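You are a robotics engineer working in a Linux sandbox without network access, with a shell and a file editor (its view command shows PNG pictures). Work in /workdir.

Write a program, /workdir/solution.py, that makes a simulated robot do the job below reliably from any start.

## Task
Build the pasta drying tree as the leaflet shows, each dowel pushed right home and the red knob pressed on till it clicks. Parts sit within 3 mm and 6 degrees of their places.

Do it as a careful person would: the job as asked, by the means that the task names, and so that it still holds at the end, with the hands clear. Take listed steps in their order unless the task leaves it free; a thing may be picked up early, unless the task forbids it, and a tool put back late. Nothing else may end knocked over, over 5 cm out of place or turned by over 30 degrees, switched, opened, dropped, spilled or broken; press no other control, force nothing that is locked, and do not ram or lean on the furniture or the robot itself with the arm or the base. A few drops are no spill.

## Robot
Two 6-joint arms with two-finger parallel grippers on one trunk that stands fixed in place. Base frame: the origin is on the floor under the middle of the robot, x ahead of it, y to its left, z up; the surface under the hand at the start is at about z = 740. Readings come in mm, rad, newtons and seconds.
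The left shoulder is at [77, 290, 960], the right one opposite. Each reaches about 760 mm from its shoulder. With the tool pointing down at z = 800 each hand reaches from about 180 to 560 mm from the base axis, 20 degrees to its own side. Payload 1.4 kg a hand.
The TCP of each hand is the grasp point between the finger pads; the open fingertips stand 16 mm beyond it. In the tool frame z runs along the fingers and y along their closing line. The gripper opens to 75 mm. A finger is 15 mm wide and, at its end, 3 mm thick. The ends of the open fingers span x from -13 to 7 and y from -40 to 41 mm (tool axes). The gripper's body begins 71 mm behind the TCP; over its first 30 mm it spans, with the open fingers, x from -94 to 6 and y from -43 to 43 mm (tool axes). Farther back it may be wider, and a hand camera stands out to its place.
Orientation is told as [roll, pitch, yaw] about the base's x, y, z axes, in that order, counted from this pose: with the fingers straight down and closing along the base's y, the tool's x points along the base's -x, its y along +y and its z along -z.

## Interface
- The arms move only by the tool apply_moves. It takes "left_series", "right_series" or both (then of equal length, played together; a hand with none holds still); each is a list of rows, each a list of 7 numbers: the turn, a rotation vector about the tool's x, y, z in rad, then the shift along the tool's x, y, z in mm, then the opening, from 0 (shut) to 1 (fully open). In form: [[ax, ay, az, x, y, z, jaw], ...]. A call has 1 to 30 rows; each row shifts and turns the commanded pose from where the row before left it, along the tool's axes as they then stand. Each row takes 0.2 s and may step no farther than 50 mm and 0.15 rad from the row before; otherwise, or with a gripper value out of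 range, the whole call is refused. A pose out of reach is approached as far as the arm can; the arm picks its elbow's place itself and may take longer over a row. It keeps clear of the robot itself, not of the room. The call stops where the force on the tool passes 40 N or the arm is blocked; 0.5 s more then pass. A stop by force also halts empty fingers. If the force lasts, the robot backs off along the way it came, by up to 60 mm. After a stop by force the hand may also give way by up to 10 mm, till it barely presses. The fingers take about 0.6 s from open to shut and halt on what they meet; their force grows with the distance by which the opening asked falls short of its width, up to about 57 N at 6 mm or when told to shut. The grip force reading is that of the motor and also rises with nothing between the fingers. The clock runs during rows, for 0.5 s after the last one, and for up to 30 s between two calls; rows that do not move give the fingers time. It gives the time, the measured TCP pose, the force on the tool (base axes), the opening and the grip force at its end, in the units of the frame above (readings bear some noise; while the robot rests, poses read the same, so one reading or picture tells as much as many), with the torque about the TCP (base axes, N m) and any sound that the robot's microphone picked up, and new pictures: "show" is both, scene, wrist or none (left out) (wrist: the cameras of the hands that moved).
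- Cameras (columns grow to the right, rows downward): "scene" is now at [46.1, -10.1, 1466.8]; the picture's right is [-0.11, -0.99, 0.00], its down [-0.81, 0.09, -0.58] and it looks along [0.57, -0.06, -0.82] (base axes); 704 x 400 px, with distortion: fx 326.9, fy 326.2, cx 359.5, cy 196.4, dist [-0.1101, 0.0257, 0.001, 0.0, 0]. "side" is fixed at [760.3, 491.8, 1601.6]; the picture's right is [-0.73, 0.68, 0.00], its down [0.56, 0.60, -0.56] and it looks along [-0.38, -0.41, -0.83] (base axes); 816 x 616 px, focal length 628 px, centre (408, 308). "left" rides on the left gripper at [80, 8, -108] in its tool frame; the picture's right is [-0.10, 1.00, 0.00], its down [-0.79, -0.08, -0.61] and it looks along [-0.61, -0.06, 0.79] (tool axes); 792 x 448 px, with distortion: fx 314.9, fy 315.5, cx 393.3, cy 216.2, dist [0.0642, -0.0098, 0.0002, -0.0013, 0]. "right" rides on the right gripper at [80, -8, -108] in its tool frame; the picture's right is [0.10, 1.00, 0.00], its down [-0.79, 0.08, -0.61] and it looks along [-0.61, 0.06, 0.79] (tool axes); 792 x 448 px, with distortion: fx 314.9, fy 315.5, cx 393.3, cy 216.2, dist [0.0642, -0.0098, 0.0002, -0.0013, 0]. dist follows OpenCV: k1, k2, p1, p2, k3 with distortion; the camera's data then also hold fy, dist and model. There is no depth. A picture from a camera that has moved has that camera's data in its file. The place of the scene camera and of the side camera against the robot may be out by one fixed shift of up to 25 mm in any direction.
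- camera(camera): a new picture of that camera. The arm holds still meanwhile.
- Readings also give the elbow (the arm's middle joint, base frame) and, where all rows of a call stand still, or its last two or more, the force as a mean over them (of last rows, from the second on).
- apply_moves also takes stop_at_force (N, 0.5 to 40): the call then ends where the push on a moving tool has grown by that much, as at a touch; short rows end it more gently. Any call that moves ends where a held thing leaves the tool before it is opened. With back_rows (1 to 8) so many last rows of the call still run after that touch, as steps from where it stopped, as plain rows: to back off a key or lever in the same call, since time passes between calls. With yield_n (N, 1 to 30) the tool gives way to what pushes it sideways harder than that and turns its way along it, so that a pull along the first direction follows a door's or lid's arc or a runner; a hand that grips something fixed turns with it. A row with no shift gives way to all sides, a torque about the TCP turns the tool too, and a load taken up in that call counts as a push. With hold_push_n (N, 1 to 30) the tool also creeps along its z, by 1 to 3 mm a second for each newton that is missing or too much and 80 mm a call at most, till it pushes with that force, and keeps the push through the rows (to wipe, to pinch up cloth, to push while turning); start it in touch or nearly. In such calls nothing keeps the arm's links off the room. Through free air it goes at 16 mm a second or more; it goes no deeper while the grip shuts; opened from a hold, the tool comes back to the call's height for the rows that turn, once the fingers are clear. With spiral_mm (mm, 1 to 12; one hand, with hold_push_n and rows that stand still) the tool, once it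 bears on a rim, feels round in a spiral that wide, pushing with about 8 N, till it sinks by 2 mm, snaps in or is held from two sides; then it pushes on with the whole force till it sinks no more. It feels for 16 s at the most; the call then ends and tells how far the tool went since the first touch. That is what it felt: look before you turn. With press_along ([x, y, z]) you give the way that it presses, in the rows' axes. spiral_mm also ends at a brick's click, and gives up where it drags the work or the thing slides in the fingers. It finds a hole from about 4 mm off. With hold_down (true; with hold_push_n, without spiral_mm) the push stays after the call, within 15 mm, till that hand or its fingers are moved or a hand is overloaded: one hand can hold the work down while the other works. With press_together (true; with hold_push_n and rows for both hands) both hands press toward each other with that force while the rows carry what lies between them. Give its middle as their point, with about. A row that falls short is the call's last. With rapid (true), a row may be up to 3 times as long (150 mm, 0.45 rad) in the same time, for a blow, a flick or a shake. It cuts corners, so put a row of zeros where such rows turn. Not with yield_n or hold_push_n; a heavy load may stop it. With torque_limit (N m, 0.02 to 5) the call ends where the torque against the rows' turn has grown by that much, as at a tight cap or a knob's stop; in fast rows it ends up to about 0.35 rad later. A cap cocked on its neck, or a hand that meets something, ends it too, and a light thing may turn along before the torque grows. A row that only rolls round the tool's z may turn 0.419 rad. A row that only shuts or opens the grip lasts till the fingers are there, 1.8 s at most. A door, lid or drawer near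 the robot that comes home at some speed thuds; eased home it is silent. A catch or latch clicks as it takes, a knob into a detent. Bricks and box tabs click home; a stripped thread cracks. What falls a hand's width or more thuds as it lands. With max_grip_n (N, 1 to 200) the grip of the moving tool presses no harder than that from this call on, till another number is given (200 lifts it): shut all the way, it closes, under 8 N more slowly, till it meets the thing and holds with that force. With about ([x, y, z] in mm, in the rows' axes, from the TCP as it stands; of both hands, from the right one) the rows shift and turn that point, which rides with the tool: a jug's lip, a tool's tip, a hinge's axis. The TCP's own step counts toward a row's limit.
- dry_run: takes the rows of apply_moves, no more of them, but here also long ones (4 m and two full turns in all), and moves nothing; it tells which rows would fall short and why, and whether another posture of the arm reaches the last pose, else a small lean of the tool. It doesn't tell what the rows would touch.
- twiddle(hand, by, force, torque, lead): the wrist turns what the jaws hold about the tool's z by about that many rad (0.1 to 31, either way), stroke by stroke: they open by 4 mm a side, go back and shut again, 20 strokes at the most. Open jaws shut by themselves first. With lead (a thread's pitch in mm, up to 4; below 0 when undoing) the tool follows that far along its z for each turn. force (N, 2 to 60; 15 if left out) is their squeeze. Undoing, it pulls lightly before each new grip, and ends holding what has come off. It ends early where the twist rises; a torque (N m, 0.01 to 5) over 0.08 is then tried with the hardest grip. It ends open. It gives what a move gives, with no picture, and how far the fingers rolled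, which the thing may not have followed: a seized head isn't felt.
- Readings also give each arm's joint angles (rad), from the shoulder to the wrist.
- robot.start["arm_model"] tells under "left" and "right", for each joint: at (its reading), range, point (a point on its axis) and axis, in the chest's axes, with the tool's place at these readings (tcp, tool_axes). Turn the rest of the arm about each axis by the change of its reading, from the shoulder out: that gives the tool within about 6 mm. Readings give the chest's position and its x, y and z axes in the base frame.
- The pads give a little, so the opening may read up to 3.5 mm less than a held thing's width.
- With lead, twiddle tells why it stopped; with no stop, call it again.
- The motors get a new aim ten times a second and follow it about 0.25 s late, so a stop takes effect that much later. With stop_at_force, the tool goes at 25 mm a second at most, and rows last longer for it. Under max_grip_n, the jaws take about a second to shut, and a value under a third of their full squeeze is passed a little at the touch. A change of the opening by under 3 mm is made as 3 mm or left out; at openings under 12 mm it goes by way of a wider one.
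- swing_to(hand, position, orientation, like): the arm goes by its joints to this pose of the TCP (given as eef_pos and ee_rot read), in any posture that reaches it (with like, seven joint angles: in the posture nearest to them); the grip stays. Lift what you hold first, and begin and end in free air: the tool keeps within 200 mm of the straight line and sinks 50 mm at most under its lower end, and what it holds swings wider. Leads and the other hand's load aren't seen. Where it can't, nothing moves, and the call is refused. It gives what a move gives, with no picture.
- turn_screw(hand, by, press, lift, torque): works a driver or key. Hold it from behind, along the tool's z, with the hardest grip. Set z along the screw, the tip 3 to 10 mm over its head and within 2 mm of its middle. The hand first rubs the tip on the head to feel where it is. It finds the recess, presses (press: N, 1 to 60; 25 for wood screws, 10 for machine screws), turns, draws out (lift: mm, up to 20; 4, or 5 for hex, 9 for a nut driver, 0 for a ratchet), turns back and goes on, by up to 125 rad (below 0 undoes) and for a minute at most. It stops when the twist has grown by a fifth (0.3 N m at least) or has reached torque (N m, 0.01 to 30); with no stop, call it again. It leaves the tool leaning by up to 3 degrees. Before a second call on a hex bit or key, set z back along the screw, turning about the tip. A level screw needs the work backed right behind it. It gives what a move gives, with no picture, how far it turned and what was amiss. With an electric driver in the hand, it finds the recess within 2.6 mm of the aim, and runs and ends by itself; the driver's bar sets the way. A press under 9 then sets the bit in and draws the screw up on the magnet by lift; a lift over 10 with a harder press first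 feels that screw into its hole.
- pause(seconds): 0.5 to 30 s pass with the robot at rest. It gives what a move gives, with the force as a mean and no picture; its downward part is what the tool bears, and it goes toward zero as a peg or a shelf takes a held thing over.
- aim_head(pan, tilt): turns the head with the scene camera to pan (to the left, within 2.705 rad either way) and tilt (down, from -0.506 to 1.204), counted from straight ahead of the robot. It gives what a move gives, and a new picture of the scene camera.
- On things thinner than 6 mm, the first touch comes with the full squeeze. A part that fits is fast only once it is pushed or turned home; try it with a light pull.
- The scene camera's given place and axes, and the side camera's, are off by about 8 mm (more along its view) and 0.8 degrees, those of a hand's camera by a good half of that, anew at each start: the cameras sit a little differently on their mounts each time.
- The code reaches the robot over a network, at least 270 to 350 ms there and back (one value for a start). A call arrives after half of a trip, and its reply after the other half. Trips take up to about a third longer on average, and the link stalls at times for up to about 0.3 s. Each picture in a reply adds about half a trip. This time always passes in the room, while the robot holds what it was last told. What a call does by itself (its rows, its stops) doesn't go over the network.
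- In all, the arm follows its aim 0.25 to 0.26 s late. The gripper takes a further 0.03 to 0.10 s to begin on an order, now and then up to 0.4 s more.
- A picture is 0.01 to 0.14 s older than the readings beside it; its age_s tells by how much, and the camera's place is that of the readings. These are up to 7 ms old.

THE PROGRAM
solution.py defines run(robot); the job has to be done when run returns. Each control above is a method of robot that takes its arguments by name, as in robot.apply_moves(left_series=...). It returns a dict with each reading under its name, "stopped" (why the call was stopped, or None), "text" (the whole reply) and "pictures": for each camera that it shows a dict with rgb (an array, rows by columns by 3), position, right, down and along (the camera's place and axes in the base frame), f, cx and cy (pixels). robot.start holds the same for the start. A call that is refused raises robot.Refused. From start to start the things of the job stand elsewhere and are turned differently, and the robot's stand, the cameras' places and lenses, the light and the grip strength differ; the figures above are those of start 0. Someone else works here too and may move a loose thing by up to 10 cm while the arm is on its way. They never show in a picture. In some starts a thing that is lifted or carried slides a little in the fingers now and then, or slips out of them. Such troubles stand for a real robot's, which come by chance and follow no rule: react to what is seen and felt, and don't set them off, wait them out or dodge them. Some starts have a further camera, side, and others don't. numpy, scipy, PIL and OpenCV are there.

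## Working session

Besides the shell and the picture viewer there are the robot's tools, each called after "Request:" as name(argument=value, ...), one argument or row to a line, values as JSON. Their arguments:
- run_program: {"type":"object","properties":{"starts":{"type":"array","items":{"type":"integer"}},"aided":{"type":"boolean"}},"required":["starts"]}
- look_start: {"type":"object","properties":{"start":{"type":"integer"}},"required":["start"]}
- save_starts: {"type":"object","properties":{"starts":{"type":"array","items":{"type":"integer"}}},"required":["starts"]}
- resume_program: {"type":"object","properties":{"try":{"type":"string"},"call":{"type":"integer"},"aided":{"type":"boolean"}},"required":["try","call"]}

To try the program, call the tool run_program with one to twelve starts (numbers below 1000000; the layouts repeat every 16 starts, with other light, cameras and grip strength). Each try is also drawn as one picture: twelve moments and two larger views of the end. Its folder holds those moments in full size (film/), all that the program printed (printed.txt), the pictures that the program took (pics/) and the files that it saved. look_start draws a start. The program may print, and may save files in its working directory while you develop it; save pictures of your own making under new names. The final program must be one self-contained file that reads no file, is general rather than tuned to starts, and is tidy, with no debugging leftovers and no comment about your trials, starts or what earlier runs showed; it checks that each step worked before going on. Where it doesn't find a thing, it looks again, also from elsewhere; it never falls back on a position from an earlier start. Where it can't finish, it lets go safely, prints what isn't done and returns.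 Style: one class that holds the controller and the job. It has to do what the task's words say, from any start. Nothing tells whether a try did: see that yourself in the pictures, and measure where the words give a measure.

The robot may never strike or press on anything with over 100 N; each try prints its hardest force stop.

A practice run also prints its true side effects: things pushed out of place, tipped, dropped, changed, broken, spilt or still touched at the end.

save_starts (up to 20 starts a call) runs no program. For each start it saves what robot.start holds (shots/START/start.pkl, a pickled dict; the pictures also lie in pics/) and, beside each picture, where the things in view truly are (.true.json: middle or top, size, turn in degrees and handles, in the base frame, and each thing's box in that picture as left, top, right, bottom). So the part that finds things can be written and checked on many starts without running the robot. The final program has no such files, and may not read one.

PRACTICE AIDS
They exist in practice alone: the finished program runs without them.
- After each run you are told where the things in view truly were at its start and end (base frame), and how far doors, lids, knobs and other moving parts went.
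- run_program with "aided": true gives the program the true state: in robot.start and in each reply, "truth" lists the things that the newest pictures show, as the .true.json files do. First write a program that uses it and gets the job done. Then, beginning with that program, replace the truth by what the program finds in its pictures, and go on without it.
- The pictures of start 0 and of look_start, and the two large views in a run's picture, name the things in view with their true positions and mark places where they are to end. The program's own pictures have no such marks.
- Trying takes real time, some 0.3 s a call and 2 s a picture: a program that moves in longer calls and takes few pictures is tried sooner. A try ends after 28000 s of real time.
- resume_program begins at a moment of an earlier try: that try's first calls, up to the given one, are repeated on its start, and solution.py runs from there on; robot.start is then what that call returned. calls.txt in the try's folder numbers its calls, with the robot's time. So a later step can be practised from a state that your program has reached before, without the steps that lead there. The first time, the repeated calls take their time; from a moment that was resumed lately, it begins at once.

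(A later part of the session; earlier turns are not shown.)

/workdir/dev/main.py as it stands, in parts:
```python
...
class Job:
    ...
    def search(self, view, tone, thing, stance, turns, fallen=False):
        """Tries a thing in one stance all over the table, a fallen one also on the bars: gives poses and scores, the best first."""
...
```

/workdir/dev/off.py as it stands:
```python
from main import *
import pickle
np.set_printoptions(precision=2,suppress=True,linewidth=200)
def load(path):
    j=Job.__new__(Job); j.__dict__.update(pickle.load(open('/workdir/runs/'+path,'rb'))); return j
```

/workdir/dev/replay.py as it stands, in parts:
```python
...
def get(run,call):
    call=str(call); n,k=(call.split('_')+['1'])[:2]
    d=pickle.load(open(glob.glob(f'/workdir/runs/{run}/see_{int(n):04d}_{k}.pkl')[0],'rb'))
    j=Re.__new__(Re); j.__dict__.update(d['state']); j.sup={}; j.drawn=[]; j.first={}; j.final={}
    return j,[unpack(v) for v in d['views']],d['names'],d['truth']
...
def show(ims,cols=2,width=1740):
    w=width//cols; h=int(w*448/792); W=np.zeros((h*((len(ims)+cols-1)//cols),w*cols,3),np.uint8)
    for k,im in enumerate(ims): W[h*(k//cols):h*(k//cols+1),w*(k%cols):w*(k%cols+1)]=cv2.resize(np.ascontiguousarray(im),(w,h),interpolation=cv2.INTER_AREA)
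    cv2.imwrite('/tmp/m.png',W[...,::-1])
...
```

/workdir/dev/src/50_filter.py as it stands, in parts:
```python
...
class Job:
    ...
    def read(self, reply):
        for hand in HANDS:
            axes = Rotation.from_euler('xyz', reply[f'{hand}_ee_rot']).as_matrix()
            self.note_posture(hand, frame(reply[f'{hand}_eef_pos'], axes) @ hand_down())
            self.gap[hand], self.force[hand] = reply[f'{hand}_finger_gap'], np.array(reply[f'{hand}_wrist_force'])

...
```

Request:
run_program(
  starts=[0,1,2,3,4,5,6,7,8,10,11,13],
  aided=true,
)

```text
start 0: the program ran to its end; ended at 440 s after 149 calls; force stops 0; side effects: none; picture: runs/042_start0/film.png
truly, at the start (base frame, mm): pegged foot bar middle [366.0, -9.0, 768.0], turned 108.0 degrees; cross bar middle [535.0, -22.0, 755.0], turned -167.0 degrees; plain post middle [387.0, -403.0, 800.0], turned 62.0 degrees; drilled post middle [453.0, -247.0, 828.0], turned -32.0 degrees; dowel middle [279.0, 247.0, 761.0], turned -74.0 degrees; dowel middle [317.0, 259.0, 761.0], turned -74.0 degrees; dowel middle [356.0, 270.0, 761.0], turned -74.0 degrees; dowel middle [394.0, 281.0, 761.0], turned -74.0 degrees; dowel middle [433.0, 292.0, 761.0], turned -74.0 degrees; dowel middle [471.0, 304.0, 761.0], turned -74.0 degrees; dowel middle [509.0, 315.0, 761.0], turned -74.0 degrees; dowel middle [548.0, 326.0, 761.0], turned -74.0 degrees; top knob middle [312.0, -445.0, 758.0], turned -168.0 degrees; dowel rest middle [413.0, 287.0, 751.0], turned -74.0 degrees
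truly, at the end (base frame, mm): pegged foot bar middle [399.0, -58.0, 768.0], turned 79.0 degrees; cross bar middle [398.0, -90.0, 795.0], turned -127.0 degrees; plain post middle [387.0, -403.0, 800.0], turned 62.0 degrees; drilled post middle [453.0, -247.0, 828.0], turned -32.0 degrees; dowel middle [279.0, 247.0, 761.0], turned -74.0 degrees; dowel middle [317.0, 259.0, 761.0], turned -74.0 degrees; dowel middle [356.0, 270.0, 761.0], turned -74.0 degrees; dowel middle [394.0, 281.0, 761.0], turned -74.0 degrees; dowel middle [433.0, 292.0, 761.0], turned -74.0 degrees; dowel middle [471.0, 304.0, 761.0], turned -74.0 degrees; dowel middle [509.0, 315.0, 761.0], turned -74.0 degrees; dowel middle [548.0, 326.0, 761.0], turned -74.0 degrees; top knob middle [312.0, -445.0, 758.0], turned -168.0 degrees; dowel rest middle [413.0, 287.0, 751.0], turned -74.0 degrees
Trouble with the cross bar: the cross bar has slipped out
Trouble with the cross bar: the cross bar is not where it was
Trouble with the cross bar: the cross bar is not where it was
Trouble with the cross bar: the cross bar is not where it was
Trouble with the cross bar: the cross bar is not where it was
Trouble with the cross bar: the cross bar is not where it was
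Not done: the cross bar, the plain post, the drilled post.

start 1: the program ran to its end; ended at 347 s after 118 calls; force stops 0; side effects: none; picture: runs/042_start1/film.png
truly, at the start (base frame, mm): pegged foot bar middle [466.0, 67.0, 768.0], turned -33.0 degrees; cross bar middle [467.0, -266.0, 755.0], turned -76.0 degrees; plain post middle [271.0, -322.0, 800.0], turned 74.0 degrees; drilled post middle [354.0, -466.0, 828.0], turned 68.0 degrees; dowel middle [291.0, 371.0, 761.0], turned -91.0 degrees; dowel middle [331.0, 371.0, 761.0], turned -91.0 degrees; dowel middle [371.0, 370.0, 761.0], turned -91.0 degrees; dowel middle [411.0, 370.0, 761.0], turned -91.0 degrees; dowel middle [451.0, 369.0, 761.0], turned -91.0 degrees; dowel middle [491.0, 369.0, 761.0], turned -91.0 degrees; dowel middle [531.0, 368.0, 761.0], turned -91.0 degrees; dowel middle [571.0, 368.0, 761.0], turned -91.0 degrees; top knob middle [452.0, -373.0, 758.0], turned 156.0 degrees; dowel rest middle [431.0, 370.0, 751.0], turned -91.0 degrees
truly, at the end (base frame, mm): pegged foot bar middle [401.0, -59.0, 768.0], turned 0.0 degrees; cross bar middle [378.0, -29.0, 793.0], turned 15.0 degrees; plain post middle [271.0, -322.0, 800.0], turned 74.0 degrees; drilled post middle [354.0, -466.0, 828.0], turned 68.0 degrees; dowel middle [291.0, 371.0, 761.0], turned -91.0 degrees; dowel middle [331.0, 371.0, 761.0], turned -91.0 degrees; dowel middle [371.0, 370.0, 761.0], turned -91.0 degrees; dowel middle [411.0, 370.0, 761.0], turned -91.0 degrees; dowel middle [451.0, 369.0, 761.0], turned -91.0 degrees; dowel middle [491.0, 369.0, 761.0], turned -91.0 degrees; dowel middle [531.0, 368.0, 761.0], turned -91.0 degrees; dowel middle [571.0, 368.0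, 761.0], turned -91.0 degrees; top knob middle [452.0, -373.0, 758.0], turned 156.0 degrees; dowel rest middle [431.0, 370.0, 751.0], turned -91.0 degrees
Trouble with the cross bar: the cross bar has slipped out
Trouble with the cross bar: the cross bar is not where it was
Trouble with the cross bar: the cross bar is not where it was
Trouble with the cross bar: the cross bar is not where it was
Trouble with the cross bar: the cross bar is not where it was
Trouble with the cross bar: the cross bar is not where it was
Not done: the cross bar, the plain post, the drilled post.

start 2: the program ran to its end; ended at 890 s after 388 calls; force stops 0; side effects: none; picture: runs/042_start2/film.png
truly, at the start (base frame, mm): pegged foot bar middle [437.0, -69.0, 768.0], turned -46.0 degrees; cross bar middle [250.0, -438.0, 755.0], turned 145.0 degrees; plain post middle [260.0, 64.0, 800.0], turned 20.0 degrees; drilled post middle [299.0, -237.0, 828.0], turned 173.0 degrees; dowel middle [211.0, 246.0, 761.0], turned -94.0 degrees; dowel middle [251.0, 243.0, 761.0], turned -94.0 degrees; dowel middle [291.0, 241.0, 761.0], turned -94.0 degrees; dowel middle [330.0, 238.0, 761.0], turned -94.0 degrees; dowel middle [370.0, 235.0, 761.0], turned -94.0 degrees; dowel middle [410.0, 232.0, 761.0], turned -94.0 degrees; dowel middle [450.0, 229.0, 761.0], turned -94.0 degrees; dowel middle [490.0, 226.0, 761.0], turned -94.0 degrees; top knob middle [213.0, -96.0, 758.0], turned 90.0 degrees; dowel rest middle [350.0, 236.0, 751.0], turned -94.0 degrees
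truly, at the end (base frame, mm): pegged foot bar middle [397.0, -53.0, 768.0], turned -10.0 degrees; cross bar middle [397.0, -52.0, 755.0], turned 170.0 degrees; plain post middle [397.0, -52.0, 830.0], turned -10.0 degrees; drilled post middle [484.0, 24.0, 776.0], turned 125.0 degrees; dowel middle [211.0, 246.0, 761.0], turned -94.0 degrees; dowel middle [251.0, 243.0, 761.0], turned -94.0 degrees; dowel middle [291.0, 241.0, 761.0], turned -94.0 degrees; dowel middle [330.0, 238.0, 761.0], turned -94.0 degrees; dowel middle [370.0, 235.0, 761.0], turned -94.0 degrees; dowel middle [410.0, 232.0, 761.0], turned -94.0 degrees; dowel middle [450.0, 229.0, 761.0], turned -94.0 degrees; dowel middle [490.0, 226.0, 761.0], turned -94.0 degrees; top knob middle [411.0, -406.0, 758.0], turned 60.0 degrees; dowel rest middle [350.0, 236.0, 751.0], turned -94.0 degrees
Trouble with the cross bar: the cross bar has slipped out
Trouble with the plain post: the plain post has slipped out
Trouble with the plain post: stopped in row 13 (right hand): the held thing left the tool; the commanded pose is now the measured one
Trouble with the drilled post: the drilled post is not where it was
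Trouble with the drilled post: the drilled post is not where it was
Trouble with the drilled post: the drilled post is not where it was
Trouble with the drilled post: the drilled post is not where it was
Trouble with the drilled post: the drilled post is not where it was
Trouble with the drilled post: the drilled post is not where it was
Not done: the drilled post.

start 3: the program ran to its end; ended at 746 s after 276 calls; force stops 0; side effects: none; picture: runs/042_start3/film.png
truly, at the start (base frame, mm): pegged foot bar middle [566.0, -100.0, 768.0], turned 171.0 degrees; cross bar middle [499.0, -200.0, 755.0], turned -93.0 degrees; plain post middle [534.0, -441.0, 800.0], turned 28.0 degrees; drilled post middle [440.0, -300.0, 828.0], turned -176.0 degrees; dowel middle [398.0, 262.0, 761.0], turned -118.0 degrees; dowel middle [434.0, 243.0, 761.0], turned -118.0 degrees; dowel middle [469.0, 224.0, 761.0], turned -118.0 degrees; dowel middle [504.0, 206.0, 761.0], turned -118.0 degrees; dowel middle [540.0, 187.0, 761.0], turned -118.0 degrees; dowel middle [575.0, 168.0, 761.0], turned -118.0 degrees; dowel middle [610.0, 149.0, 761.0], turned -118.0 degrees; dowel middle [645.0, 130.0, 761.0], turned -118.0 degrees; top knob middle [343.0, -54.0, 758.0], turned -114.0 degrees; dowel rest middle [522.0, 196.0, 751.0], turned -118.0 degrees
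truly, at the end (base frame, mm): pegged foot bar middle [431.0, -64.0, 768.0], turned -160.0 degrees; cross bar middle [418.0, -60.0, 790.0], turned 20.0 degrees; plain post middle [534.0, -441.0, 800.0], turned 28.0 degrees; drilled post middle [440.0, -300.0, 828.0], turned -176.0 degrees; dowel middle [398.0, 262.0, 761.0], turned -118.0 degrees; dowel middle [434.0, 243.0, 761.0], turned -118.0 degrees; dowel middle [469.0, 224.0, 761.0], turned -118.0 degrees; dowel middle [504.0, 206.0, 761.0], turned -118.0 degrees; dowel middle [540.0, 187.0, 761.0], turned -118.0 degrees; dowel middle [575.0, 168.0, 761.0], turned -118.0 degrees; dowel middle [610.0, 149.0, 761.0], turned -118.0 degrees; dowel middle [645.0, 130.0, 761.0], turned -118.0 degrees; top knob middle [421.0, -441.0, 758.0], turned -159.0 degrees
Trouble with the cross bar: the cross bar has slipped out
Trouble with the cross bar: the foot bar is not where it was
Trouble with the cross bar: the foot bar is nowhere to be seen
Trouble with the cross bar: the cross bar is not where it was
Trouble with the cross bar: the foot bar is nowhere to be seen
Trouble with the cross bar: the foot bar is not where it was
Not done: the cross bar, the plain post, the drilled post.

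start 4: the program ran to its end; ended at 1234 s after 626 calls; force stops 0; side effects: none; picture: runs/042_start4/film.png
truly, at the start (base frame, mm): pegged foot bar middle [643.0, -41.0, 768.0], turned 90.0 degrees; cross bar middle [238.0, 52.0, 755.0], turned -178.0 degrees; plain post middle [414.0, -80.0, 800.0], turned 30.0 degrees; drilled post middle [319.0, -350.0, 828.0], turned -95.0 degrees; dowel middle [216.0, 374.0, 761.0], turned -96.0 degrees; dowel middle [256.0, 370.0, 761.0], turned -96.0 degrees; dowel middle [295.0, 366.0, 761.0], turned -96.0 degrees; dowel middle [335.0, 362.0, 761.0], turned -96.0 degrees; dowel middle [375.0, 358.0, 761.0], turned -96.0 degrees; dowel middle [415.0, 354.0, 761.0], turned -96.0 degrees; dowel middle [455.0, 350.0, 761.0], turned -96.0 degrees; dowel middle [494.0, 346.0, 761.0], turned -96.0 degrees; top knob middle [301.0, -256.0, 758.0], turned -10.0 degrees; dowel rest middle [355.0, 360.0, 751.0], turned -96.0 degrees
truly, at the end (base frame, mm): pegged foot bar middle [406.0, -38.0, 768.0], turned 173.0 degrees; cross bar middle [407.0, -38.0, 755.0], turned 173.0 degrees; plain post middle [407.0, -38.0, 830.0], turned 173.0 degrees; drilled post middle [406.0, -38.0, 953.0], turned -7.0 degrees; dowel middle [216.0, 374.0, 761.0], turned -96.0 degrees; dowel middle [256.0, 370.0, 761.0], turned -96.0 degrees; dowel middle [295.0, 366.0, 761.0], turned -96.0 degrees; dowel middle [335.0, 362.0, 761.0], turned -96.0 degrees; dowel middle [375.0, 358.0, 761.0], turned -96.0 degrees; dowel middle [415.0, 354.0, 761.0], turned -96.0 degrees; dowel middle [455.0, 350.0, 761.0], turned -96.0 degrees; dowel middle [494.0, 346.0, 761.0], turned -96.0 degrees; top knob middle [440.0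, -389.0, 758.0], turned -88.0 degrees; dowel rest middle [355.0, 360.0, 751.0], turned -96.0 degrees
Trouble with the foot bar: the knob is not where it was
Trouble with the cross bar: the cross bar has slipped out
Trouble with the cross bar: the foot bar is not where it was
Trouble with the cross bar: the cross bar is not where it was
Trouble with the plain post: the plain post has slipped out
Trouble with the drilled post: the plain post is not where it was

start 5: the program ran to its end; ended at 1173 s after 457 calls; force stops 0; side effects: none; picture: runs/042_start5/film.png
truly, at the start (base frame, mm): pegged foot bar middle [428.0, -106.0, 768.0], turned -83.0 degrees; cross bar middle [473.0, -514.0, 755.0], turned -83.0 degrees; plain post middle [284.0, -148.0, 800.0], turned 38.0 degrees; drilled post middle [519.0, -66.0, 828.0], turned -115.0 degrees; dowel middle [252.0, 282.0, 761.0], turned -90.0 degrees; dowel middle [292.0, 282.0, 761.0], turned -90.0 degrees; dowel middle [332.0, 282.0, 761.0], turned -90.0 degrees; dowel middle [372.0, 283.0, 761.0], turned -90.0 degrees; dowel middle [412.0, 283.0, 761.0], turned -90.0 degrees; dowel middle [452.0, 283.0, 761.0], turned -90.0 degrees; dowel middle [492.0, 284.0, 761.0], turned -90.0 degrees; dowel middle [532.0, 284.0, 761.0], turned -90.0 degrees; top knob middle [230.0, -371.0, 758.0], turned -88.0 degrees; dowel rest middle [392.0, 283.0, 751.0], turned -90.0 degrees; leaflet middle [703.0, 183.0, 873.0], turned -101.0 degrees
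truly, at the end (base frame, mm): pegged foot bar middle [388.0, -56.0, 768.0], turned -11.0 degrees; cross bar middle [388.0, -57.0, 755.0], turned -11.0 degrees; plain post middle [388.0, -57.0, 830.0], turned -11.0 degrees; drilled post middle [265.0, -86.0, 782.0], turned 2.0 degrees; dowel middle [252.0, 282.0, 761.0], turned -90.0 degrees; dowel middle [292.0, 282.0, 761.0], turned -90.0 degrees; dowel middle [332.0, 282.0, 761.0], turned -90.0 degrees; dowel middle [372.0, 283.0, 761.0], turned -90.0 degrees; dowel middle [412.0, 283.0, 761.0], turned -90.0 degrees; dowel middle [452.0, 283.0, 761.0], turned -90.0 degrees; dowel middle [492.0, 284.0, 761.0], turned -90.0 degrees; dowel middle [532.0, 284.0, 761.0], turned -90.0 degrees; top knob middle [230.0, -371.0, 758.0], turned -88.0 degrees; dowel rest middle [392.0, 283.0, 751.0], turned -90.0 degrees
Trouble with the cross bar: the cross bar has slipped out
Trouble with the cross bar: the robot cut a move short
Trouble with the cross bar: the cross bar is not where it was
Trouble with the plain post: the plain post has slipped out
Trouble with the drilled post: the drilled post has slipped out
Trouble with the drilled post: the drilled post is not where it was
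Trouble with the drilled post: the drilled post is not where it was
Trouble with the drilled post: the drilled post is not where it was
Trouble with the drilled post: the drilled post is not where it was
Trouble with the drilled post: no hand reaches the drilled post
Not done: the drilled post.

start 6: the program ran to its end; ended at 371 s after 143 calls; force stops 0; side effects: none; picture: runs/042_start6/film.png
truly, at the start (base frame, mm): pegged foot bar middle [488.0, -121.0, 768.0], turned 106.0 degrees; cross bar middle [440.0, -501.0, 755.0], turned -94.0 degrees; plain post middle [641.0, -268.0, 800.0], turned 68.0 degrees; drilled post middle [457.0, -355.0, 828.0], turned -178.0 degrees; dowel middle [386.0, 144.0, 761.0], turned -75.0 degrees; dowel middle [424.0, 154.0, 761.0], turned -75.0 degrees; dowel middle [463.0, 164.0, 761.0], turned -75.0 degrees; dowel middle [502.0, 174.0, 761.0], turned -75.0 degrees; dowel middle [540.0, 185.0, 761.0], turned -75.0 degrees; dowel middle [579.0, 195.0, 761.0], turned -75.0 degrees; dowel middle [618.0, 205.0, 761.0], turned -75.0 degrees; dowel middle [657.0, 215.0, 761.0], turned -75.0 degrees; top knob middle [374.0, -306.0, 758.0], turned -54.0 degrees; dowel rest middle [521.0, 180.0, 751.0], turned -75.0 degrees
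truly, at the end (base frame, mm): pegged foot bar middle [435.0, -114.0, 768.0], turned 40.0 degrees; cross bar middle [436.0, -132.0, 790.0], turned -140.0 degrees; plain post middle [641.0, -268.0, 800.0], turned 68.0 degrees; drilled post middle [457.0, -355.0, 828.0], turned -179.0 degrees; dowel middle [386.0, 144.0, 761.0], turned -75.0 degrees; dowel middle [424.0, 154.0, 761.0], turned -75.0 degrees; dowel middle [463.0, 164.0, 761.0], turned -75.0 degrees; dowel middle [502.0, 174.0, 761.0], turned -75.0 degrees; dowel middle [540.0, 185.0, 761.0], turned -75.0 degrees; dowel middle [579.0, 195.0, 761.0], turned -75.0 degrees; dowel middle [618.0, 205.0, 761.0], turned -75.0 degrees; dowel middle [657.0, 215.0, 761.0], turned -75.0 degrees; top knob middle [392.0, -415.0, 758.0], turned -55.0 degrees
Trouble with the cross bar: the cross bar has slipped out
Trouble with the cross bar: the cross bar is not where it was
Trouble with the cross bar: the cross bar is not where it was
Trouble with the cross bar: the cross bar is not where it was
Trouble with the cross bar: the cross bar is not where it was
Trouble with the cross bar: the cross bar is not where it was
Not done: the cross bar, the plain post, the drilled post.

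start 7: the program ran to its end; ended at 581 s after 218 calls; force stops 0; side effects: none; picture: runs/042_start7/film.png
truly, at the start (base frame, mm): pegged foot bar middle [445.0, 172.0, 768.0], turned -161.0 degrees; cross bar middle [511.0, -222.0, 755.0], turned -117.0 degrees; plain post middle [289.0, 24.0, 800.0], turned -126.0 degrees; drilled post middle [236.0, -247.0, 828.0], turned -137.0 degrees; dowel middle [233.0, 371.0, 761.0], turned -94.0 degrees; dowel middle [272.0, 368.0, 761.0], turned -94.0 degrees; dowel middle [312.0, 366.0, 761.0], turned -94.0 degrees; dowel middle [352.0, 363.0, 761.0], turned -94.0 degrees; dowel middle [392.0, 360.0, 761.0], turned -94.0 degrees; dowel middle [432.0, 358.0, 761.0], turned -94.0 degrees; dowel middle [472.0, 355.0, 761.0], turned -94.0 degrees; dowel middle [512.0, 353.0, 761.0], turned -94.0 degrees; top knob middle [360.0, -371.0, 758.0], turned 38.0 degrees; dowel rest middle [372.0, 362.0, 751.0], turned -94.0 degrees
truly, at the end (base frame, mm): pegged foot bar middle [395.0, -54.0, 768.0], turned -179.0 degrees; cross bar middle [392.0, -36.0, 793.0], turned 3.0 degrees; plain post middle [377.0, -282.0, 800.0], turned -179.0 degrees; drilled post middle [236.0, -247.0, 828.0], turned -137.0 degrees; dowel middle [233.0, 371.0, 761.0], turned -94.0 degrees; dowel middle [272.0, 368.0, 761.0], turned -94.0 degrees; dowel middle [312.0, 366.0, 761.0], turned -94.0 degrees; dowel middle [352.0, 363.0, 761.0], turned -94.0 degrees; dowel middle [392.0, 360.0, 761.0], turned -94.0 degrees; dowel middle [432.0, 358.0, 761.0], turned -94.0 degrees; dowel middle [472.0, 355.0, 761.0], turned -94.0 degrees; dowel middle [512.0, 353.0, 761.0], turned -94.0 degrees; top knob middle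 [360.0, -371.0, 758.0], turned 38.0 degrees; dowel rest middle [372.0, 362.0, 751.0], turned -94.0 degrees
Trouble with the cross bar: the cross bar has slipped out
Trouble with the cross bar: the foot bar is not where it was
Trouble with the cross bar: the foot bar is nowhere to be seen
Trouble with the cross bar: the foot bar is not where it was
Trouble with the cross bar: the foot bar is not where it was
Trouble with the cross bar: the foot bar is not where it was
Not done: the cross bar, the plain post, the drilled post.

start 8: the program ran to its end; ended at 922 s after 330 calls; force stops 0; side effects: none; picture: runs/042_start8/film.png
truly, at the start (base frame, mm): pegged foot bar middle [345.0, 106.0, 768.0], turned -87.0 degrees; cross bar middle [452.0, -124.0, 755.0], turned -95.0 degrees; plain post middle [239.0, 40.0, 800.0], turned 87.0 degrees; drilled post middle [442.0, -274.0, 828.0], turned -148.0 degrees; dowel middle [254.0, 418.0, 761.0], turned -90.0 degrees; dowel middle [294.0, 418.0, 761.0], turned -90.0 degrees; dowel middle [334.0, 418.0, 761.0], turned -90.0 degrees; dowel middle [374.0, 418.0, 761.0], turned -90.0 degrees; dowel middle [414.0, 419.0, 761.0], turned -90.0 degrees; dowel middle [454.0, 419.0, 761.0], turned -90.0 degrees; dowel middle [494.0, 419.0, 761.0], turned -90.0 degrees; dowel middle [534.0, 420.0, 761.0], turned -90.0 degrees; top knob middle [222.0, -304.0, 758.0], turned -100.0 degrees; dowel rest middle [394.0, 419.0, 751.0], turned -90.0 degrees
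truly, at the end (base frame, mm): pegged foot bar middle [393.0, -67.0, 768.0], turned -170.0 degrees; cross bar middle [393.0, -67.0, 755.0], turned 11.0 degrees; plain post middle [394.0, -67.0, 830.0], turned 10.0 degrees; drilled post middle [520.0, 14.0, 760.0], turned -127.0 degrees; dowel middle [254.0, 418.0, 761.0], turned -90.0 degrees; dowel middle [294.0, 418.0, 761.0], turned -90.0 degrees; dowel middle [334.0, 418.0, 761.0], turned -90.0 degrees; dowel middle [374.0, 418.0, 761.0], turned -90.0 degrees; dowel middle [414.0, 419.0, 761.0], turned -90.0 degrees; dowel middle [454.0, 419.0, 761.0], turned -90.0 degrees; dowel middle [494.0, 419.0, 761.0], turned -90.0 degrees; dowel middle [534.0, 420.0, 761.0], turned -90.0 degrees; top knob middle [222.0, -304.0, 758.0], turned -100.0 degrees; dowel rest middle [394.0, 419.0, 751.0], turned -90.0 degrees
Trouble with the cross bar: the cross bar has slipped out
Trouble with the plain post: the plain post has slipped out
Trouble with the plain post: the fingers missed the plain post
Trouble with the drilled post: the drilled post has slipped out
Trouble with the drilled post: no hand reaches the drilled post
Trouble with the drilled post: no hand reaches the drilled post
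Trouble with the drilled post: no hand reaches the drilled post
Trouble with the drilled post: no hand reaches the drilled post
Trouble with the drilled post: no hand reaches the drilled post
Not done: the drilled post.

start 10: the program ran to its end; ended at 867 s after 339 calls; force stops 0; side effects: dt head on the floor; picture: runs/042_start10/film.png
truly, at the start (base frame, mm): pegged foot bar middle [610.0, 108.0, 768.0], turned -162.0 degrees; cross bar middle [456.0, -114.0, 755.0], turned -153.0 degrees; plain post middle [400.0, 165.0, 800.0], turned -64.0 degrees; drilled post middle [269.0, -208.0, 828.0], turned -80.0 degrees; dowel middle [325.0, 392.0, 761.0], turned -103.0 degrees; dowel middle [364.0, 382.0, 761.0], turned -103.0 degrees; dowel middle [403.0, 373.0, 761.0], turned -103.0 degrees; dowel middle [442.0, 364.0, 761.0], turned -103.0 degrees; dowel middle [481.0, 355.0, 761.0], turned -103.0 degrees; dowel middle [520.0, 345.0, 761.0], turned -103.0 degrees; dowel middle [559.0, 336.0, 761.0], turned -103.0 degrees; dowel middle [597.0, 327.0, 761.0], turned -103.0 degrees; top knob middle [364.0, -323.0, 758.0], turned -161.0 degrees; dowel rest middle [461.0, 359.0, 751.0], turned -103.0 degrees
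truly, at the end (base frame, mm): pegged foot bar middle [399.0, -47.0, 768.0], turned 140.0 degrees; cross bar middle [399.0, -47.0, 755.0], turned 140.0 degrees; plain post middle [399.0, -47.0, 830.0], turned 140.0 degrees; drilled post middle [152.0, -115.0, 108.0], turned -160.0 degrees; dowel middle [325.0, 392.0, 761.0], turned -103.0 degrees; dowel middle [364.0, 382.0, 761.0], turned -103.0 degrees; dowel middle [403.0, 373.0, 761.0], turned -103.0 degrees; dowel middle [442.0, 364.0, 761.0], turned -103.0 degrees; dowel middle [481.0, 355.0, 761.0], turned -103.0 degrees; dowel middle [520.0, 345.0, 761.0], turned -103.0 degrees; dowel middle [559.0, 336.0, 761.0], turned -103.0 degrees; dowel middle [597.0, 327.0, 761.0], turned -103.0 degrees; top knob middle [364.0, -323.0, 758.0], turned -161.0 degrees; dowel rest middle [461.0, 359.0, 751.0], turned -103.0 degrees; ribbed roller middle [287.0, -785.0, 766.0], turned -90.0 degrees; smooth roller middle [352.0, -785.0, 766.0], turned -90.0 degrees
Trouble with the cross bar: the cross bar has slipped out
Trouble with the plain post: the plain post has slipped out
Trouble with the drilled post: the drilled post has slipped out
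Trouble with the drilled post: the drilled post is not where it was
Trouble with the drilled post: the drilled post is not where it was
Trouble with the drilled post: the drilled post is not where it was
Trouble with the drilled post: the drilled post is not where it was
Trouble with the drilled post: the fingers missed the drilled post
Not done: the drilled post.

start 11: the program ran to its end; ended at 396 s after 168 calls; force stops 0; side effects: none; picture: runs/042_start11/film.png
truly, at the start (base frame, mm): pegged foot bar middle [585.0, -194.0, 768.0], turned -6.0 degrees; cross bar middle [304.0, -257.0, 755.0], turned -171.0 degrees; plain post middle [407.0, -93.0, 800.0], turned 93.0 degrees; drilled post middle [565.0, -70.0, 828.0], turned -4.0 degrees; dowel middle [335.0, 422.0, 761.0], turned -110.0 degrees; dowel middle [372.0, 409.0, 761.0], turned -110.0 degrees; dowel middle [410.0, 395.0, 761.0], turned -110.0 degrees; dowel middle [447.0, 381.0, 761.0], turned -110.0 degrees; dowel middle [485.0, 368.0, 761.0], turned -110.0 degrees; dowel middle [523.0, 354.0, 761.0], turned -110.0 degrees; dowel middle [560.0, 340.0, 761.0], turned -110.0 degrees; dowel middle [598.0, 327.0, 761.0], turned -110.0 degrees; top knob middle [431.0, -295.0, 758.0], turned 6.0 degrees; dowel rest middle [466.0, 374.0, 751.0], turned -110.0 degrees
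truly, at the end (base frame, mm): pegged foot bar middle [412.0, -60.0, 768.0], turned -10.0 degrees; cross bar middle [435.0, -64.0, 786.0], turned 171.0 degrees; plain post middle [418.0, -380.0, 800.0], turned 90.0 degrees; drilled post middle [509.0, -380.0, 828.0], turned -60.0 degrees; dowel middle [335.0, 422.0, 761.0], turned -110.0 degrees; dowel middle [372.0, 409.0, 761.0], turned -110.0 degrees; dowel middle [410.0, 395.0, 761.0], turned -110.0 degrees; dowel middle [447.0, 381.0, 761.0], turned -110.0 degrees; dowel middle [485.0, 368.0, 761.0], turned -110.0 degrees; dowel middle [523.0, 354.0, 761.0], turned -110.0 degrees; dowel middle [560.0, 340.0, 761.0], turned -110.0 degrees; dowel middle [598.0, 327.0, 761.0], turned -110.0 degrees; top knob middle [359.0, -470.0, 758.0], turned 7.0 degrees; dowel rest middle [466.0, 374.0, 751.0], turned -110.0 degrees
Trouble with the cross bar: the cross bar has slipped out
Trouble with the cross bar: the cross bar is not where it was
Trouble with the cross bar: the cross bar is not where it was
Trouble with the cross bar: the cross bar is not where it was
Trouble with the cross bar: the cross bar is not where it was
Trouble with the cross bar: the cross bar is not where it was
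Not done: the cross bar, the plain post, the drilled post.

start 13: the program ran to its end; ended at 851 s after 360 calls; force stops 0; side effects: none; picture: runs/042_start13/film.png
truly, at the start (base frame, mm): pegged foot bar middle [446.0, 132.0, 768.0], turned -158.0 degrees; cross bar middle [232.0, 102.0, 755.0], turned -172.0 degrees; plain post middle [350.0, -288.0, 800.0], turned 79.0 degrees; drilled post middle [421.0, -121.0, 828.0], turned 178.0 degrees; dowel middle [239.0, 438.0, 761.0], turned -85.0 degrees; dowel middle [279.0, 442.0, 761.0], turned -85.0 degrees; dowel middle [319.0, 446.0, 761.0], turned -85.0 degrees; dowel middle [359.0, 449.0, 761.0], turned -85.0 degrees; dowel middle [398.0, 453.0, 761.0], turned -85.0 degrees; dowel middle [438.0, 457.0, 761.0], turned -85.0 degrees; dowel middle [478.0, 460.0, 761.0], turned -85.0 degrees; dowel middle [518.0, 464.0, 761.0], turned -85.0 degrees; top knob middle [279.0, -185.0, 758.0], turned -66.0 degrees; dowel rest middle [378.0, 451.0, 751.0], turned -85.0 degrees
truly, at the end (base frame, mm): pegged foot bar middle [392.0, -61.0, 768.0], turned -150.0 degrees; cross bar middle [392.0, -60.0, 755.0], turned -150.0 degrees; plain post middle [392.0, -60.0, 830.0], turned -150.0 degrees; drilled post middle [392.0, -61.0, 953.0], turned -150.0 degrees; dowel middle [239.0, 438.0, 761.0], turned -85.0 degrees; dowel middle [279.0, 442.0, 761.0], turned -85.0 degrees; dowel middle [319.0, 446.0, 761.0], turned -85.0 degrees; dowel middle [359.0, 449.0, 761.0], turned -85.0 degrees; dowel middle [398.0, 453.0, 761.0], turned -85.0 degrees; dowel middle [438.0, 457.0, 761.0], turned -85.0 degrees; dowel middle [478.0, 460.0, 761.0], turned -85.0 degrees; dowel middle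 [518.0, 464.0, 761.0], turned -85.0 degrees; top knob middle [410.0, -377.0, 758.0], turned -111.0 degrees; dowel rest middle [378.0, 451.0, 751.0], turned -85.0 degrees; ribbed roller middle [237.0, -835.0, 766.0], turned -90.0 degrees; smooth roller middle [302.0, -835.0, 766.0], turned -90.0 degrees
Trouble with the foot bar: the foot bar is not where it was
Trouble with the cross bar: the cross bar has slipped out
Trouble with the plain post: the plain post has slipped out
Trouble with the plain post: the plain post is not where it was
```

```bash
cd /workdir/runs; for s in 0 3 7; do echo == $s; grep -E "FAIL|DROP|LYING|INSPECTED" 042_start$s/notes.txt | cut -c1-230 | sed 's/array//g; s/  */ /g' | head -9; done; cd ../dev; cat > dropshow.py <<'E'
"""dropshow.py RUN PART ... : the looks right after a drop"""
from replay import *
import re
ims=[]
for a in sys.argv[1:]:
    run,part=a.split(':'); notes=open(f'/workdir/runs/{run}/notes.txt').read()
    rest=notes[notes.index(f'DROP {part}'):]
    c=re.search(r'\[(\d+) \d+s\] see s ',rest)[1]
    j,views,names,truth=get(run,c); im=np.clip(views[0].image,0,255).astype(np.uint8)
    ims.append(im[110:330,190:580]); print(a,c,[(t['centre'],t['tilt']) for t in truth if t['name'].startswith(part)])
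show(ims,3)
E
python3 dropshow.py 042_start{0,1,3,6,7,11}:cross 042_start{2,5,8,10,4,13}:drilled
```

```text
== 0
[10 16s] LYING [] [] []
[61 133s] DROP cross [362. -67. 841.] 0.0
[62 139s] FAIL the cross bar RuntimeError('the cross bar has slipped out') check_load:1508 < mount:1762 < add_part:1893
[85 206s] LYING [('cross bar', [398.0, -90.0, 795.0], 90)] [('cross', ([ 411., -123., 761.]), ([0.01, 0.08, 1. ]))] []
[93 228s] FAIL the cross bar RuntimeError('the cross bar is not where it was') inspect:1389 < inspect:2141 < recover:1937 < <lambda>:2075
[98 244s] LYING [('cross bar', [398.0, -90.0, 795.0], 90)] [('cross', ([417., -89., 787.]), ([ 0. , -0.03, 1. ]))] []
[103 262s] FAIL the cross bar RuntimeError('the cross bar is not where it was') inspect:1389 < inspect:2141 < recover:1937 < <lambda>:2075
[105 271s] LYING [('cross bar', [398.0, -90.0, 795.0], 90)] [('cross', ([399., -84., 797.]), ([-0.09, 0. , 1. ]))] []
[110 291s] INSPECTED cross [394. -85. 802.] [-0.06 0.01 1. ] [([398.0, -90.0, 795.0], -127.0, 90)]
== 3
[12 30s] LYING [] [] []
[62 122s] LYING [] [] []
[83 162s] DROP cross [404. -9. 844.] 0.0
[84 168s] FAIL the cross bar RuntimeError('the cross bar has slipped out') check_load:1508 < mount:1762 < add_part:1893
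[95 198s] LYING [('cross bar', [418.0, -60.0, 790.0], 63)] [('cross', ([419., -59., 776.]), ([-0.04, -0.02, 1. ]))] []
[98 205s] INSPECTED cross [422. -61. 775.] [-0.06 0.01 1. ] [([418.0, -60.0, 790.0], 20.0, 63)]
[101 214s] FAIL the cross bar RuntimeError('the foot bar is not where it was') inspect:1389 < inspect:2141 < make_sure:1398 < add_part:1885
[117 263s] LYING [('cross bar', [418.0, -60.0, 790.0], 63)] [('cross', ([423., -63., 775.]), ([-0.06, 0.01, 1. ]))] ['foot']
[120 270s] INSPECTED cross [424. -63. 775.] [-0.06 0.01 1. ] [([418.0, -60.0, 790.0], 20.0, 63)]
== 7
[10 17s] LYING [] [] []
[80 174s] DROP cross [397. -1. 837.] 0.0
[81 180s] FAIL the cross bar RuntimeError('the cross bar has slipped out') check_load:1508 < mount:1762 < add_part:1893
[90 205s] LYING [('cross bar', [392.0, -36.0, 793.0], 16)] [('cross', ([401., -46., 787.]), ([0. , 0.22, 0.98]))] []
[92 212s] INSPECTED cross [399. -45. 792.] [0.01 0.27 0.96] [([392.0, -36.0, 793.0], 3.0, 16)]
[94 220s] FAIL the cross bar RuntimeError('the foot bar is not where it was') inspect:1389 < inspect:2141 < make_sure:1398 < add_part:1885
[110 266s] LYING [('cross bar', [392.0, -36.0, 793.0], 16)] [('cross', ([398., -45., 792.]), ([0.01, 0.27, 0.96]))] ['foot']
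[112 272s] INSPECTED cross [399. -44. 792.] [0.01 0.27 0.96] [([392.0, -36.0, 793.0], 3.0, 16)]
[130 326s] LYING [('cross bar', [392.0, -36.0, 793.0], 16)] [('cross', ([399., -44., 792.]), ([0.01, 0.27, 0.96]))] ['foot']
042_start0:cross 70 [([398.0, -90.0, 795.0], 90)]
042_start1:cross 62 [([378.0, -29.0, 793.0], 68)]
042_start3:cross 93 [([418.0, -60.0, 790.0], 63)]
042_start6:cross 87 [([436.0, -132.0, 790.0], 64)]
042_start7:cross 90 [([392.0, -36.0, 793.0], 16)]
042_start11:cross 130 [([435.0, -64.0, 786.0], 38)]
042_start2:drilled 333 [([484.0, 24.0, 776.0], 102)]
042_start5:drilled 367 [([278.0, -87.0, 775.0], 101)]
042_start8:drilled 274 [([493.0, 65.0, 760.0], 90)]
042_start10:drilled 265 [([380.0, -93.0, 858.0], 0)]
042_start4:drilled 565 [([320.0, -352.0, 829.0], 0)]Traceback (most recent call last):
  File "/workdir/dev/dropshow.py", line 8, in <module>
    c=re.search(r'\[(\d+) \d+s\] see s ',rest)[1]
      ~~~~~~~~~~~~~~~~~~~~~~~~~~~~~~~~~~~~~~~~^^^
TypeError: 'NoneType' object is not subscriptable
```

View /tmp/m.png

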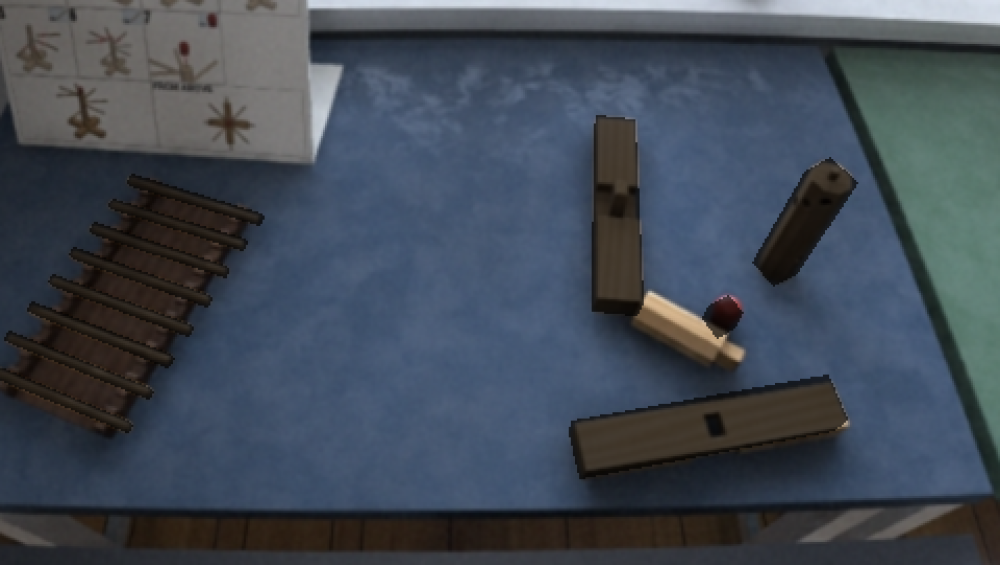

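```bash
cd /workdir/dev; python3 dropshow.py 042_start{0,1,3,6,7,11}:cross 042_start{2,5,8,10}:drilled 042_start{4,13}:plain >/dev/null
```

```text
(no output)
```

View /tmp/m.png

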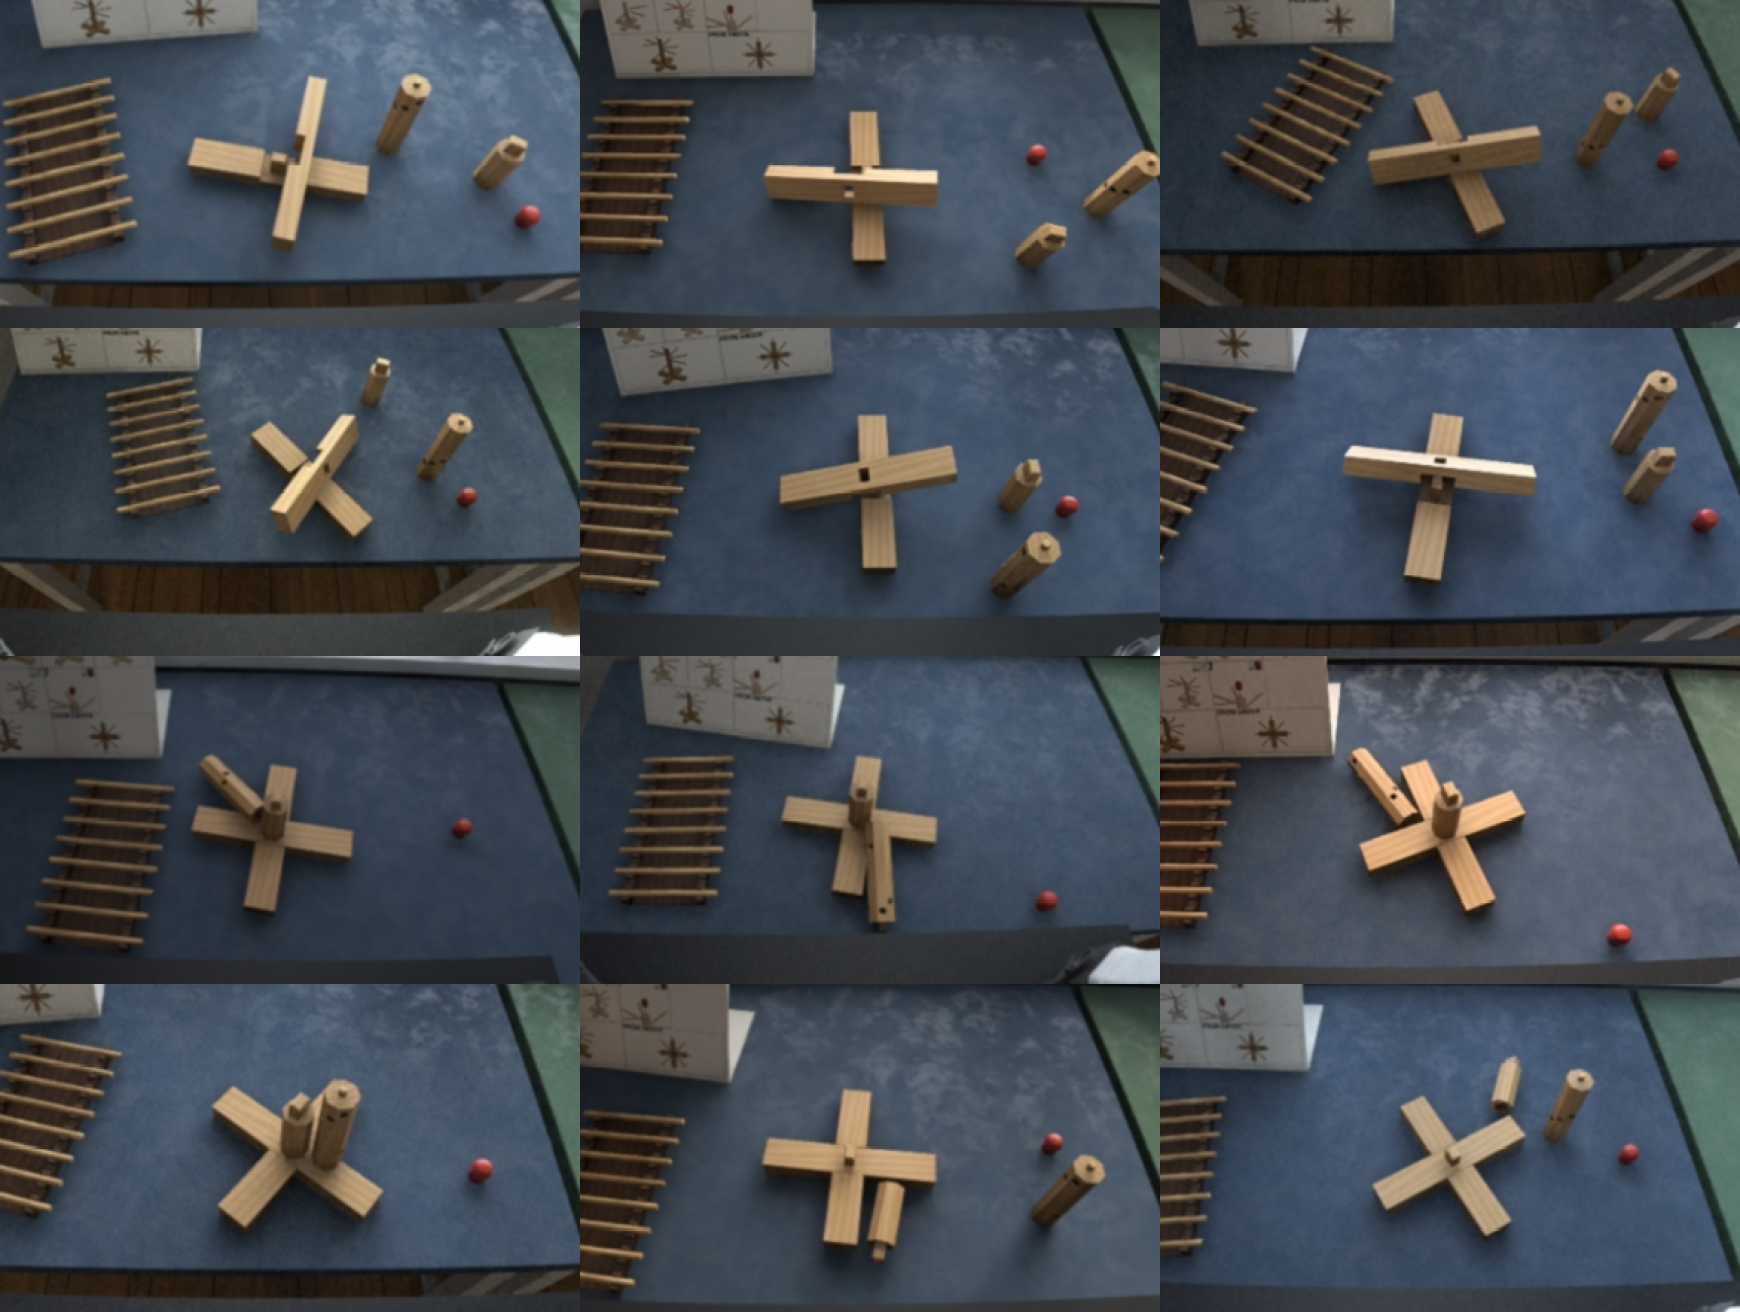

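```bash
cd /workdir/runs; for s in 2 5 10 8; do echo == $s; sed -n '/DROP drilled/,$p' 042_start$s/notes.txt | grep -E "FAIL|DROP|LYING|INSPECTED dr|see [lr] .*drilled|TOW|GRIP" | sed 's/array//g; s/  */ /g; s/ d[0-9]=[0-9]*//g; s/RuntimeError//' | cut -c1-170 | head -13; done
```

```text
== 2
[291 574s] DROP drilled [ 412. -59. 1060.] 39.5
[330 636s] FAIL the drilled post ('the drilled post is not where it was') confirm:1429 < feel:1682 < feel:2094 < mount:1771 < add_part:1893
[333 651s] LYING [] [] []
[339 671s] see l cross=100 drilled=40 foot=83 plain=88 MISSED drilled 0.6s
[342 684s] see r cross=74 drilled=25 foot=100 plain=85 MISSED drilled 0.8s
[342 684s] FAIL the drilled post ('the drilled post is not where it was') inspect:1389 < inspect:2141 < make_sure:1398 < fetch:1636 < bring:1748 < bring:2129 < mount:1758
[345 695s] LYING [] [] []
[351 715s] see l cross=96 drilled=45 foot=91 plain=91 0.3s
[351 715s] see l drilled=45 0.2s
[351 715s] TOW drilled
[353 734s] see l drilled=15 foot=100 MISSED drilled 0.3s
[353 734s] see l drilled=52 0.1s
[353 734s] FAIL the drilled post ('the drilled post is not where it was') confirm:1429 < tow:1625 < tow:2048 < put_aside:1594 < fetch:1641 < bring:1748 < bring:2129
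== 5
[358 756s] DROP drilled [ 375. -66. 1064.] 0.0
[359 762s] FAIL the drilled post ('the drilled post has slipped out') check_load:1508 < mount:1762 < add_part:1893
[367 783s] LYING [('drilled post', [278.0, -87.0, 775.0], 101)] [('drilled', ([283., -94., 774.]), ([-0.99, 0.02, -0.14]))] []
[369 791s] see r cross=95 drilled=93 foot=78 plain=98 0.6s
[369 791s] see r drilled=100 0.2s
[369 791s] INSPECTED drilled [284. -94. 776.] [-0.98 0.02 -0.2 ] [([278.0, -87.0, 775.0], 79.0, 101)]
[372 801s] see r cross=100 drilled=93 foot=100 plain=93 1.4s
[372 801s] TOW drilled
[377 832s] see l cross=100 drilled=95 knob=96 plain=95 0.3s
[380 836s] see l cross=100 drilled=96 knob=100 plain=90 0.3s
[386 857s] LYING [('drilled post', [262.0, -84.0, 783.0], 108)] [('drilled', ([282., -89., 740.]), ([-0.33, -0.94, -0.11]))] []
[388 864s] see r cross=100 drilled=34 foot=66 plain=100 MISSED drilled 0.9s
[391 878s] see l cross=100 drilled=76 foot=80 knob=100 plain=100 0.4s
== 10
[256 547s] DROP drilled [ 381. -81. 1083.] 0.0
[257 553s] FAIL the drilled post ('the drilled post has slipped out') check_load:1508 < mount:1762 < add_part:1893
[265 574s] LYING [('drilled post', [380.0, -93.0, 858.0], 0)] [('drilled', ([ 412., -105., 757.]), ([-0.98, 0.19, 0.06]))] []
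[267 581s] see r cross=100 drilled=42 foot=36 plain=97 MISSED foot drilled 1.0s
[271 599s] see l cross=100 drilled=42 foot=100 knob=100 plain=96 MISSED drilled 2.3s
[271 599s] FAIL the drilled post ('the drilled post is not where it was') inspect:1389 < inspect:2141 < recover:1937 < <lambda>:2075
[275 613s] LYING [('drilled post', [152.0, -115.0, 108.0], 175)] [('drilled', ([334., -14., 823.]), ([-0.79, 0.59, 0.16]))] []
[277 620s] see r cross=100 drilled=30 foot=100 plain=99 MISSED drilled 1.2s
[280 633s] see l cross=100 drilled=79 foot=100 knob=90 plain=99 0.3s
[280 633s] see l drilled=92 0.3s
[280 633s] INSPECTED drilled [325. 16. 814.] [-0.75 0.65 0.14] [([152.0, -115.0, 108.0], -160.0, 175)]
[283 647s] LYING [('drilled post', [152.0, -115.0, 108.0], 175)] [('drilled', ([333., -16., 807.]), ([ 0.76, -0.64, 0.11]))] []
[285 655s] see r cross=100 drilled=9 foot=100 plain=98 MISSED drilled 0.7s
== 8
[266 623s] DROP drilled [ 404. -47. 1067.] 0.0
[267 629s] FAIL the drilled post ('the drilled post has slipped out') check_load:1508 < mount:1762 < add_part:1893
[274 648s] LYING [('drilled post', [493.0, 65.0, 760.0], 90)] [('drilled', ([484., 47., 764.]), ([0.84, 0.55, 0. ]))] []
[276 656s] see l cross=100 drilled=93 foot=100 plain=100 0.3s
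[276 656s] see l drilled=100 0.4s
[276 656s] INSPECTED drilled [486. 48. 762.] [ 0.84 0.54 -0.01] [([493.0, 65.0, 760.0], -55.0, 90)]
[280 675s] see r cross=100 drilled=98 foot=100 plain=96 0.7s
[280 675s] TOW drilled
[283 701s] see l cross=100 drilled=100 foot=100 0.2s
[286 705s] see l drilled=100 foot=100 0.3s
[295 735s] LYING [('drilled post', [520.0, 14.0, 760.0], 90)] [('drilled', ([514., 3., 758.]), ([ 0.77, -0.64, 0.02]))] []
[297 742s] see l cross=100 drilled=79 foot=95 plain=91 0.3s
[297 742s] see l drilled=100 0.2s
```

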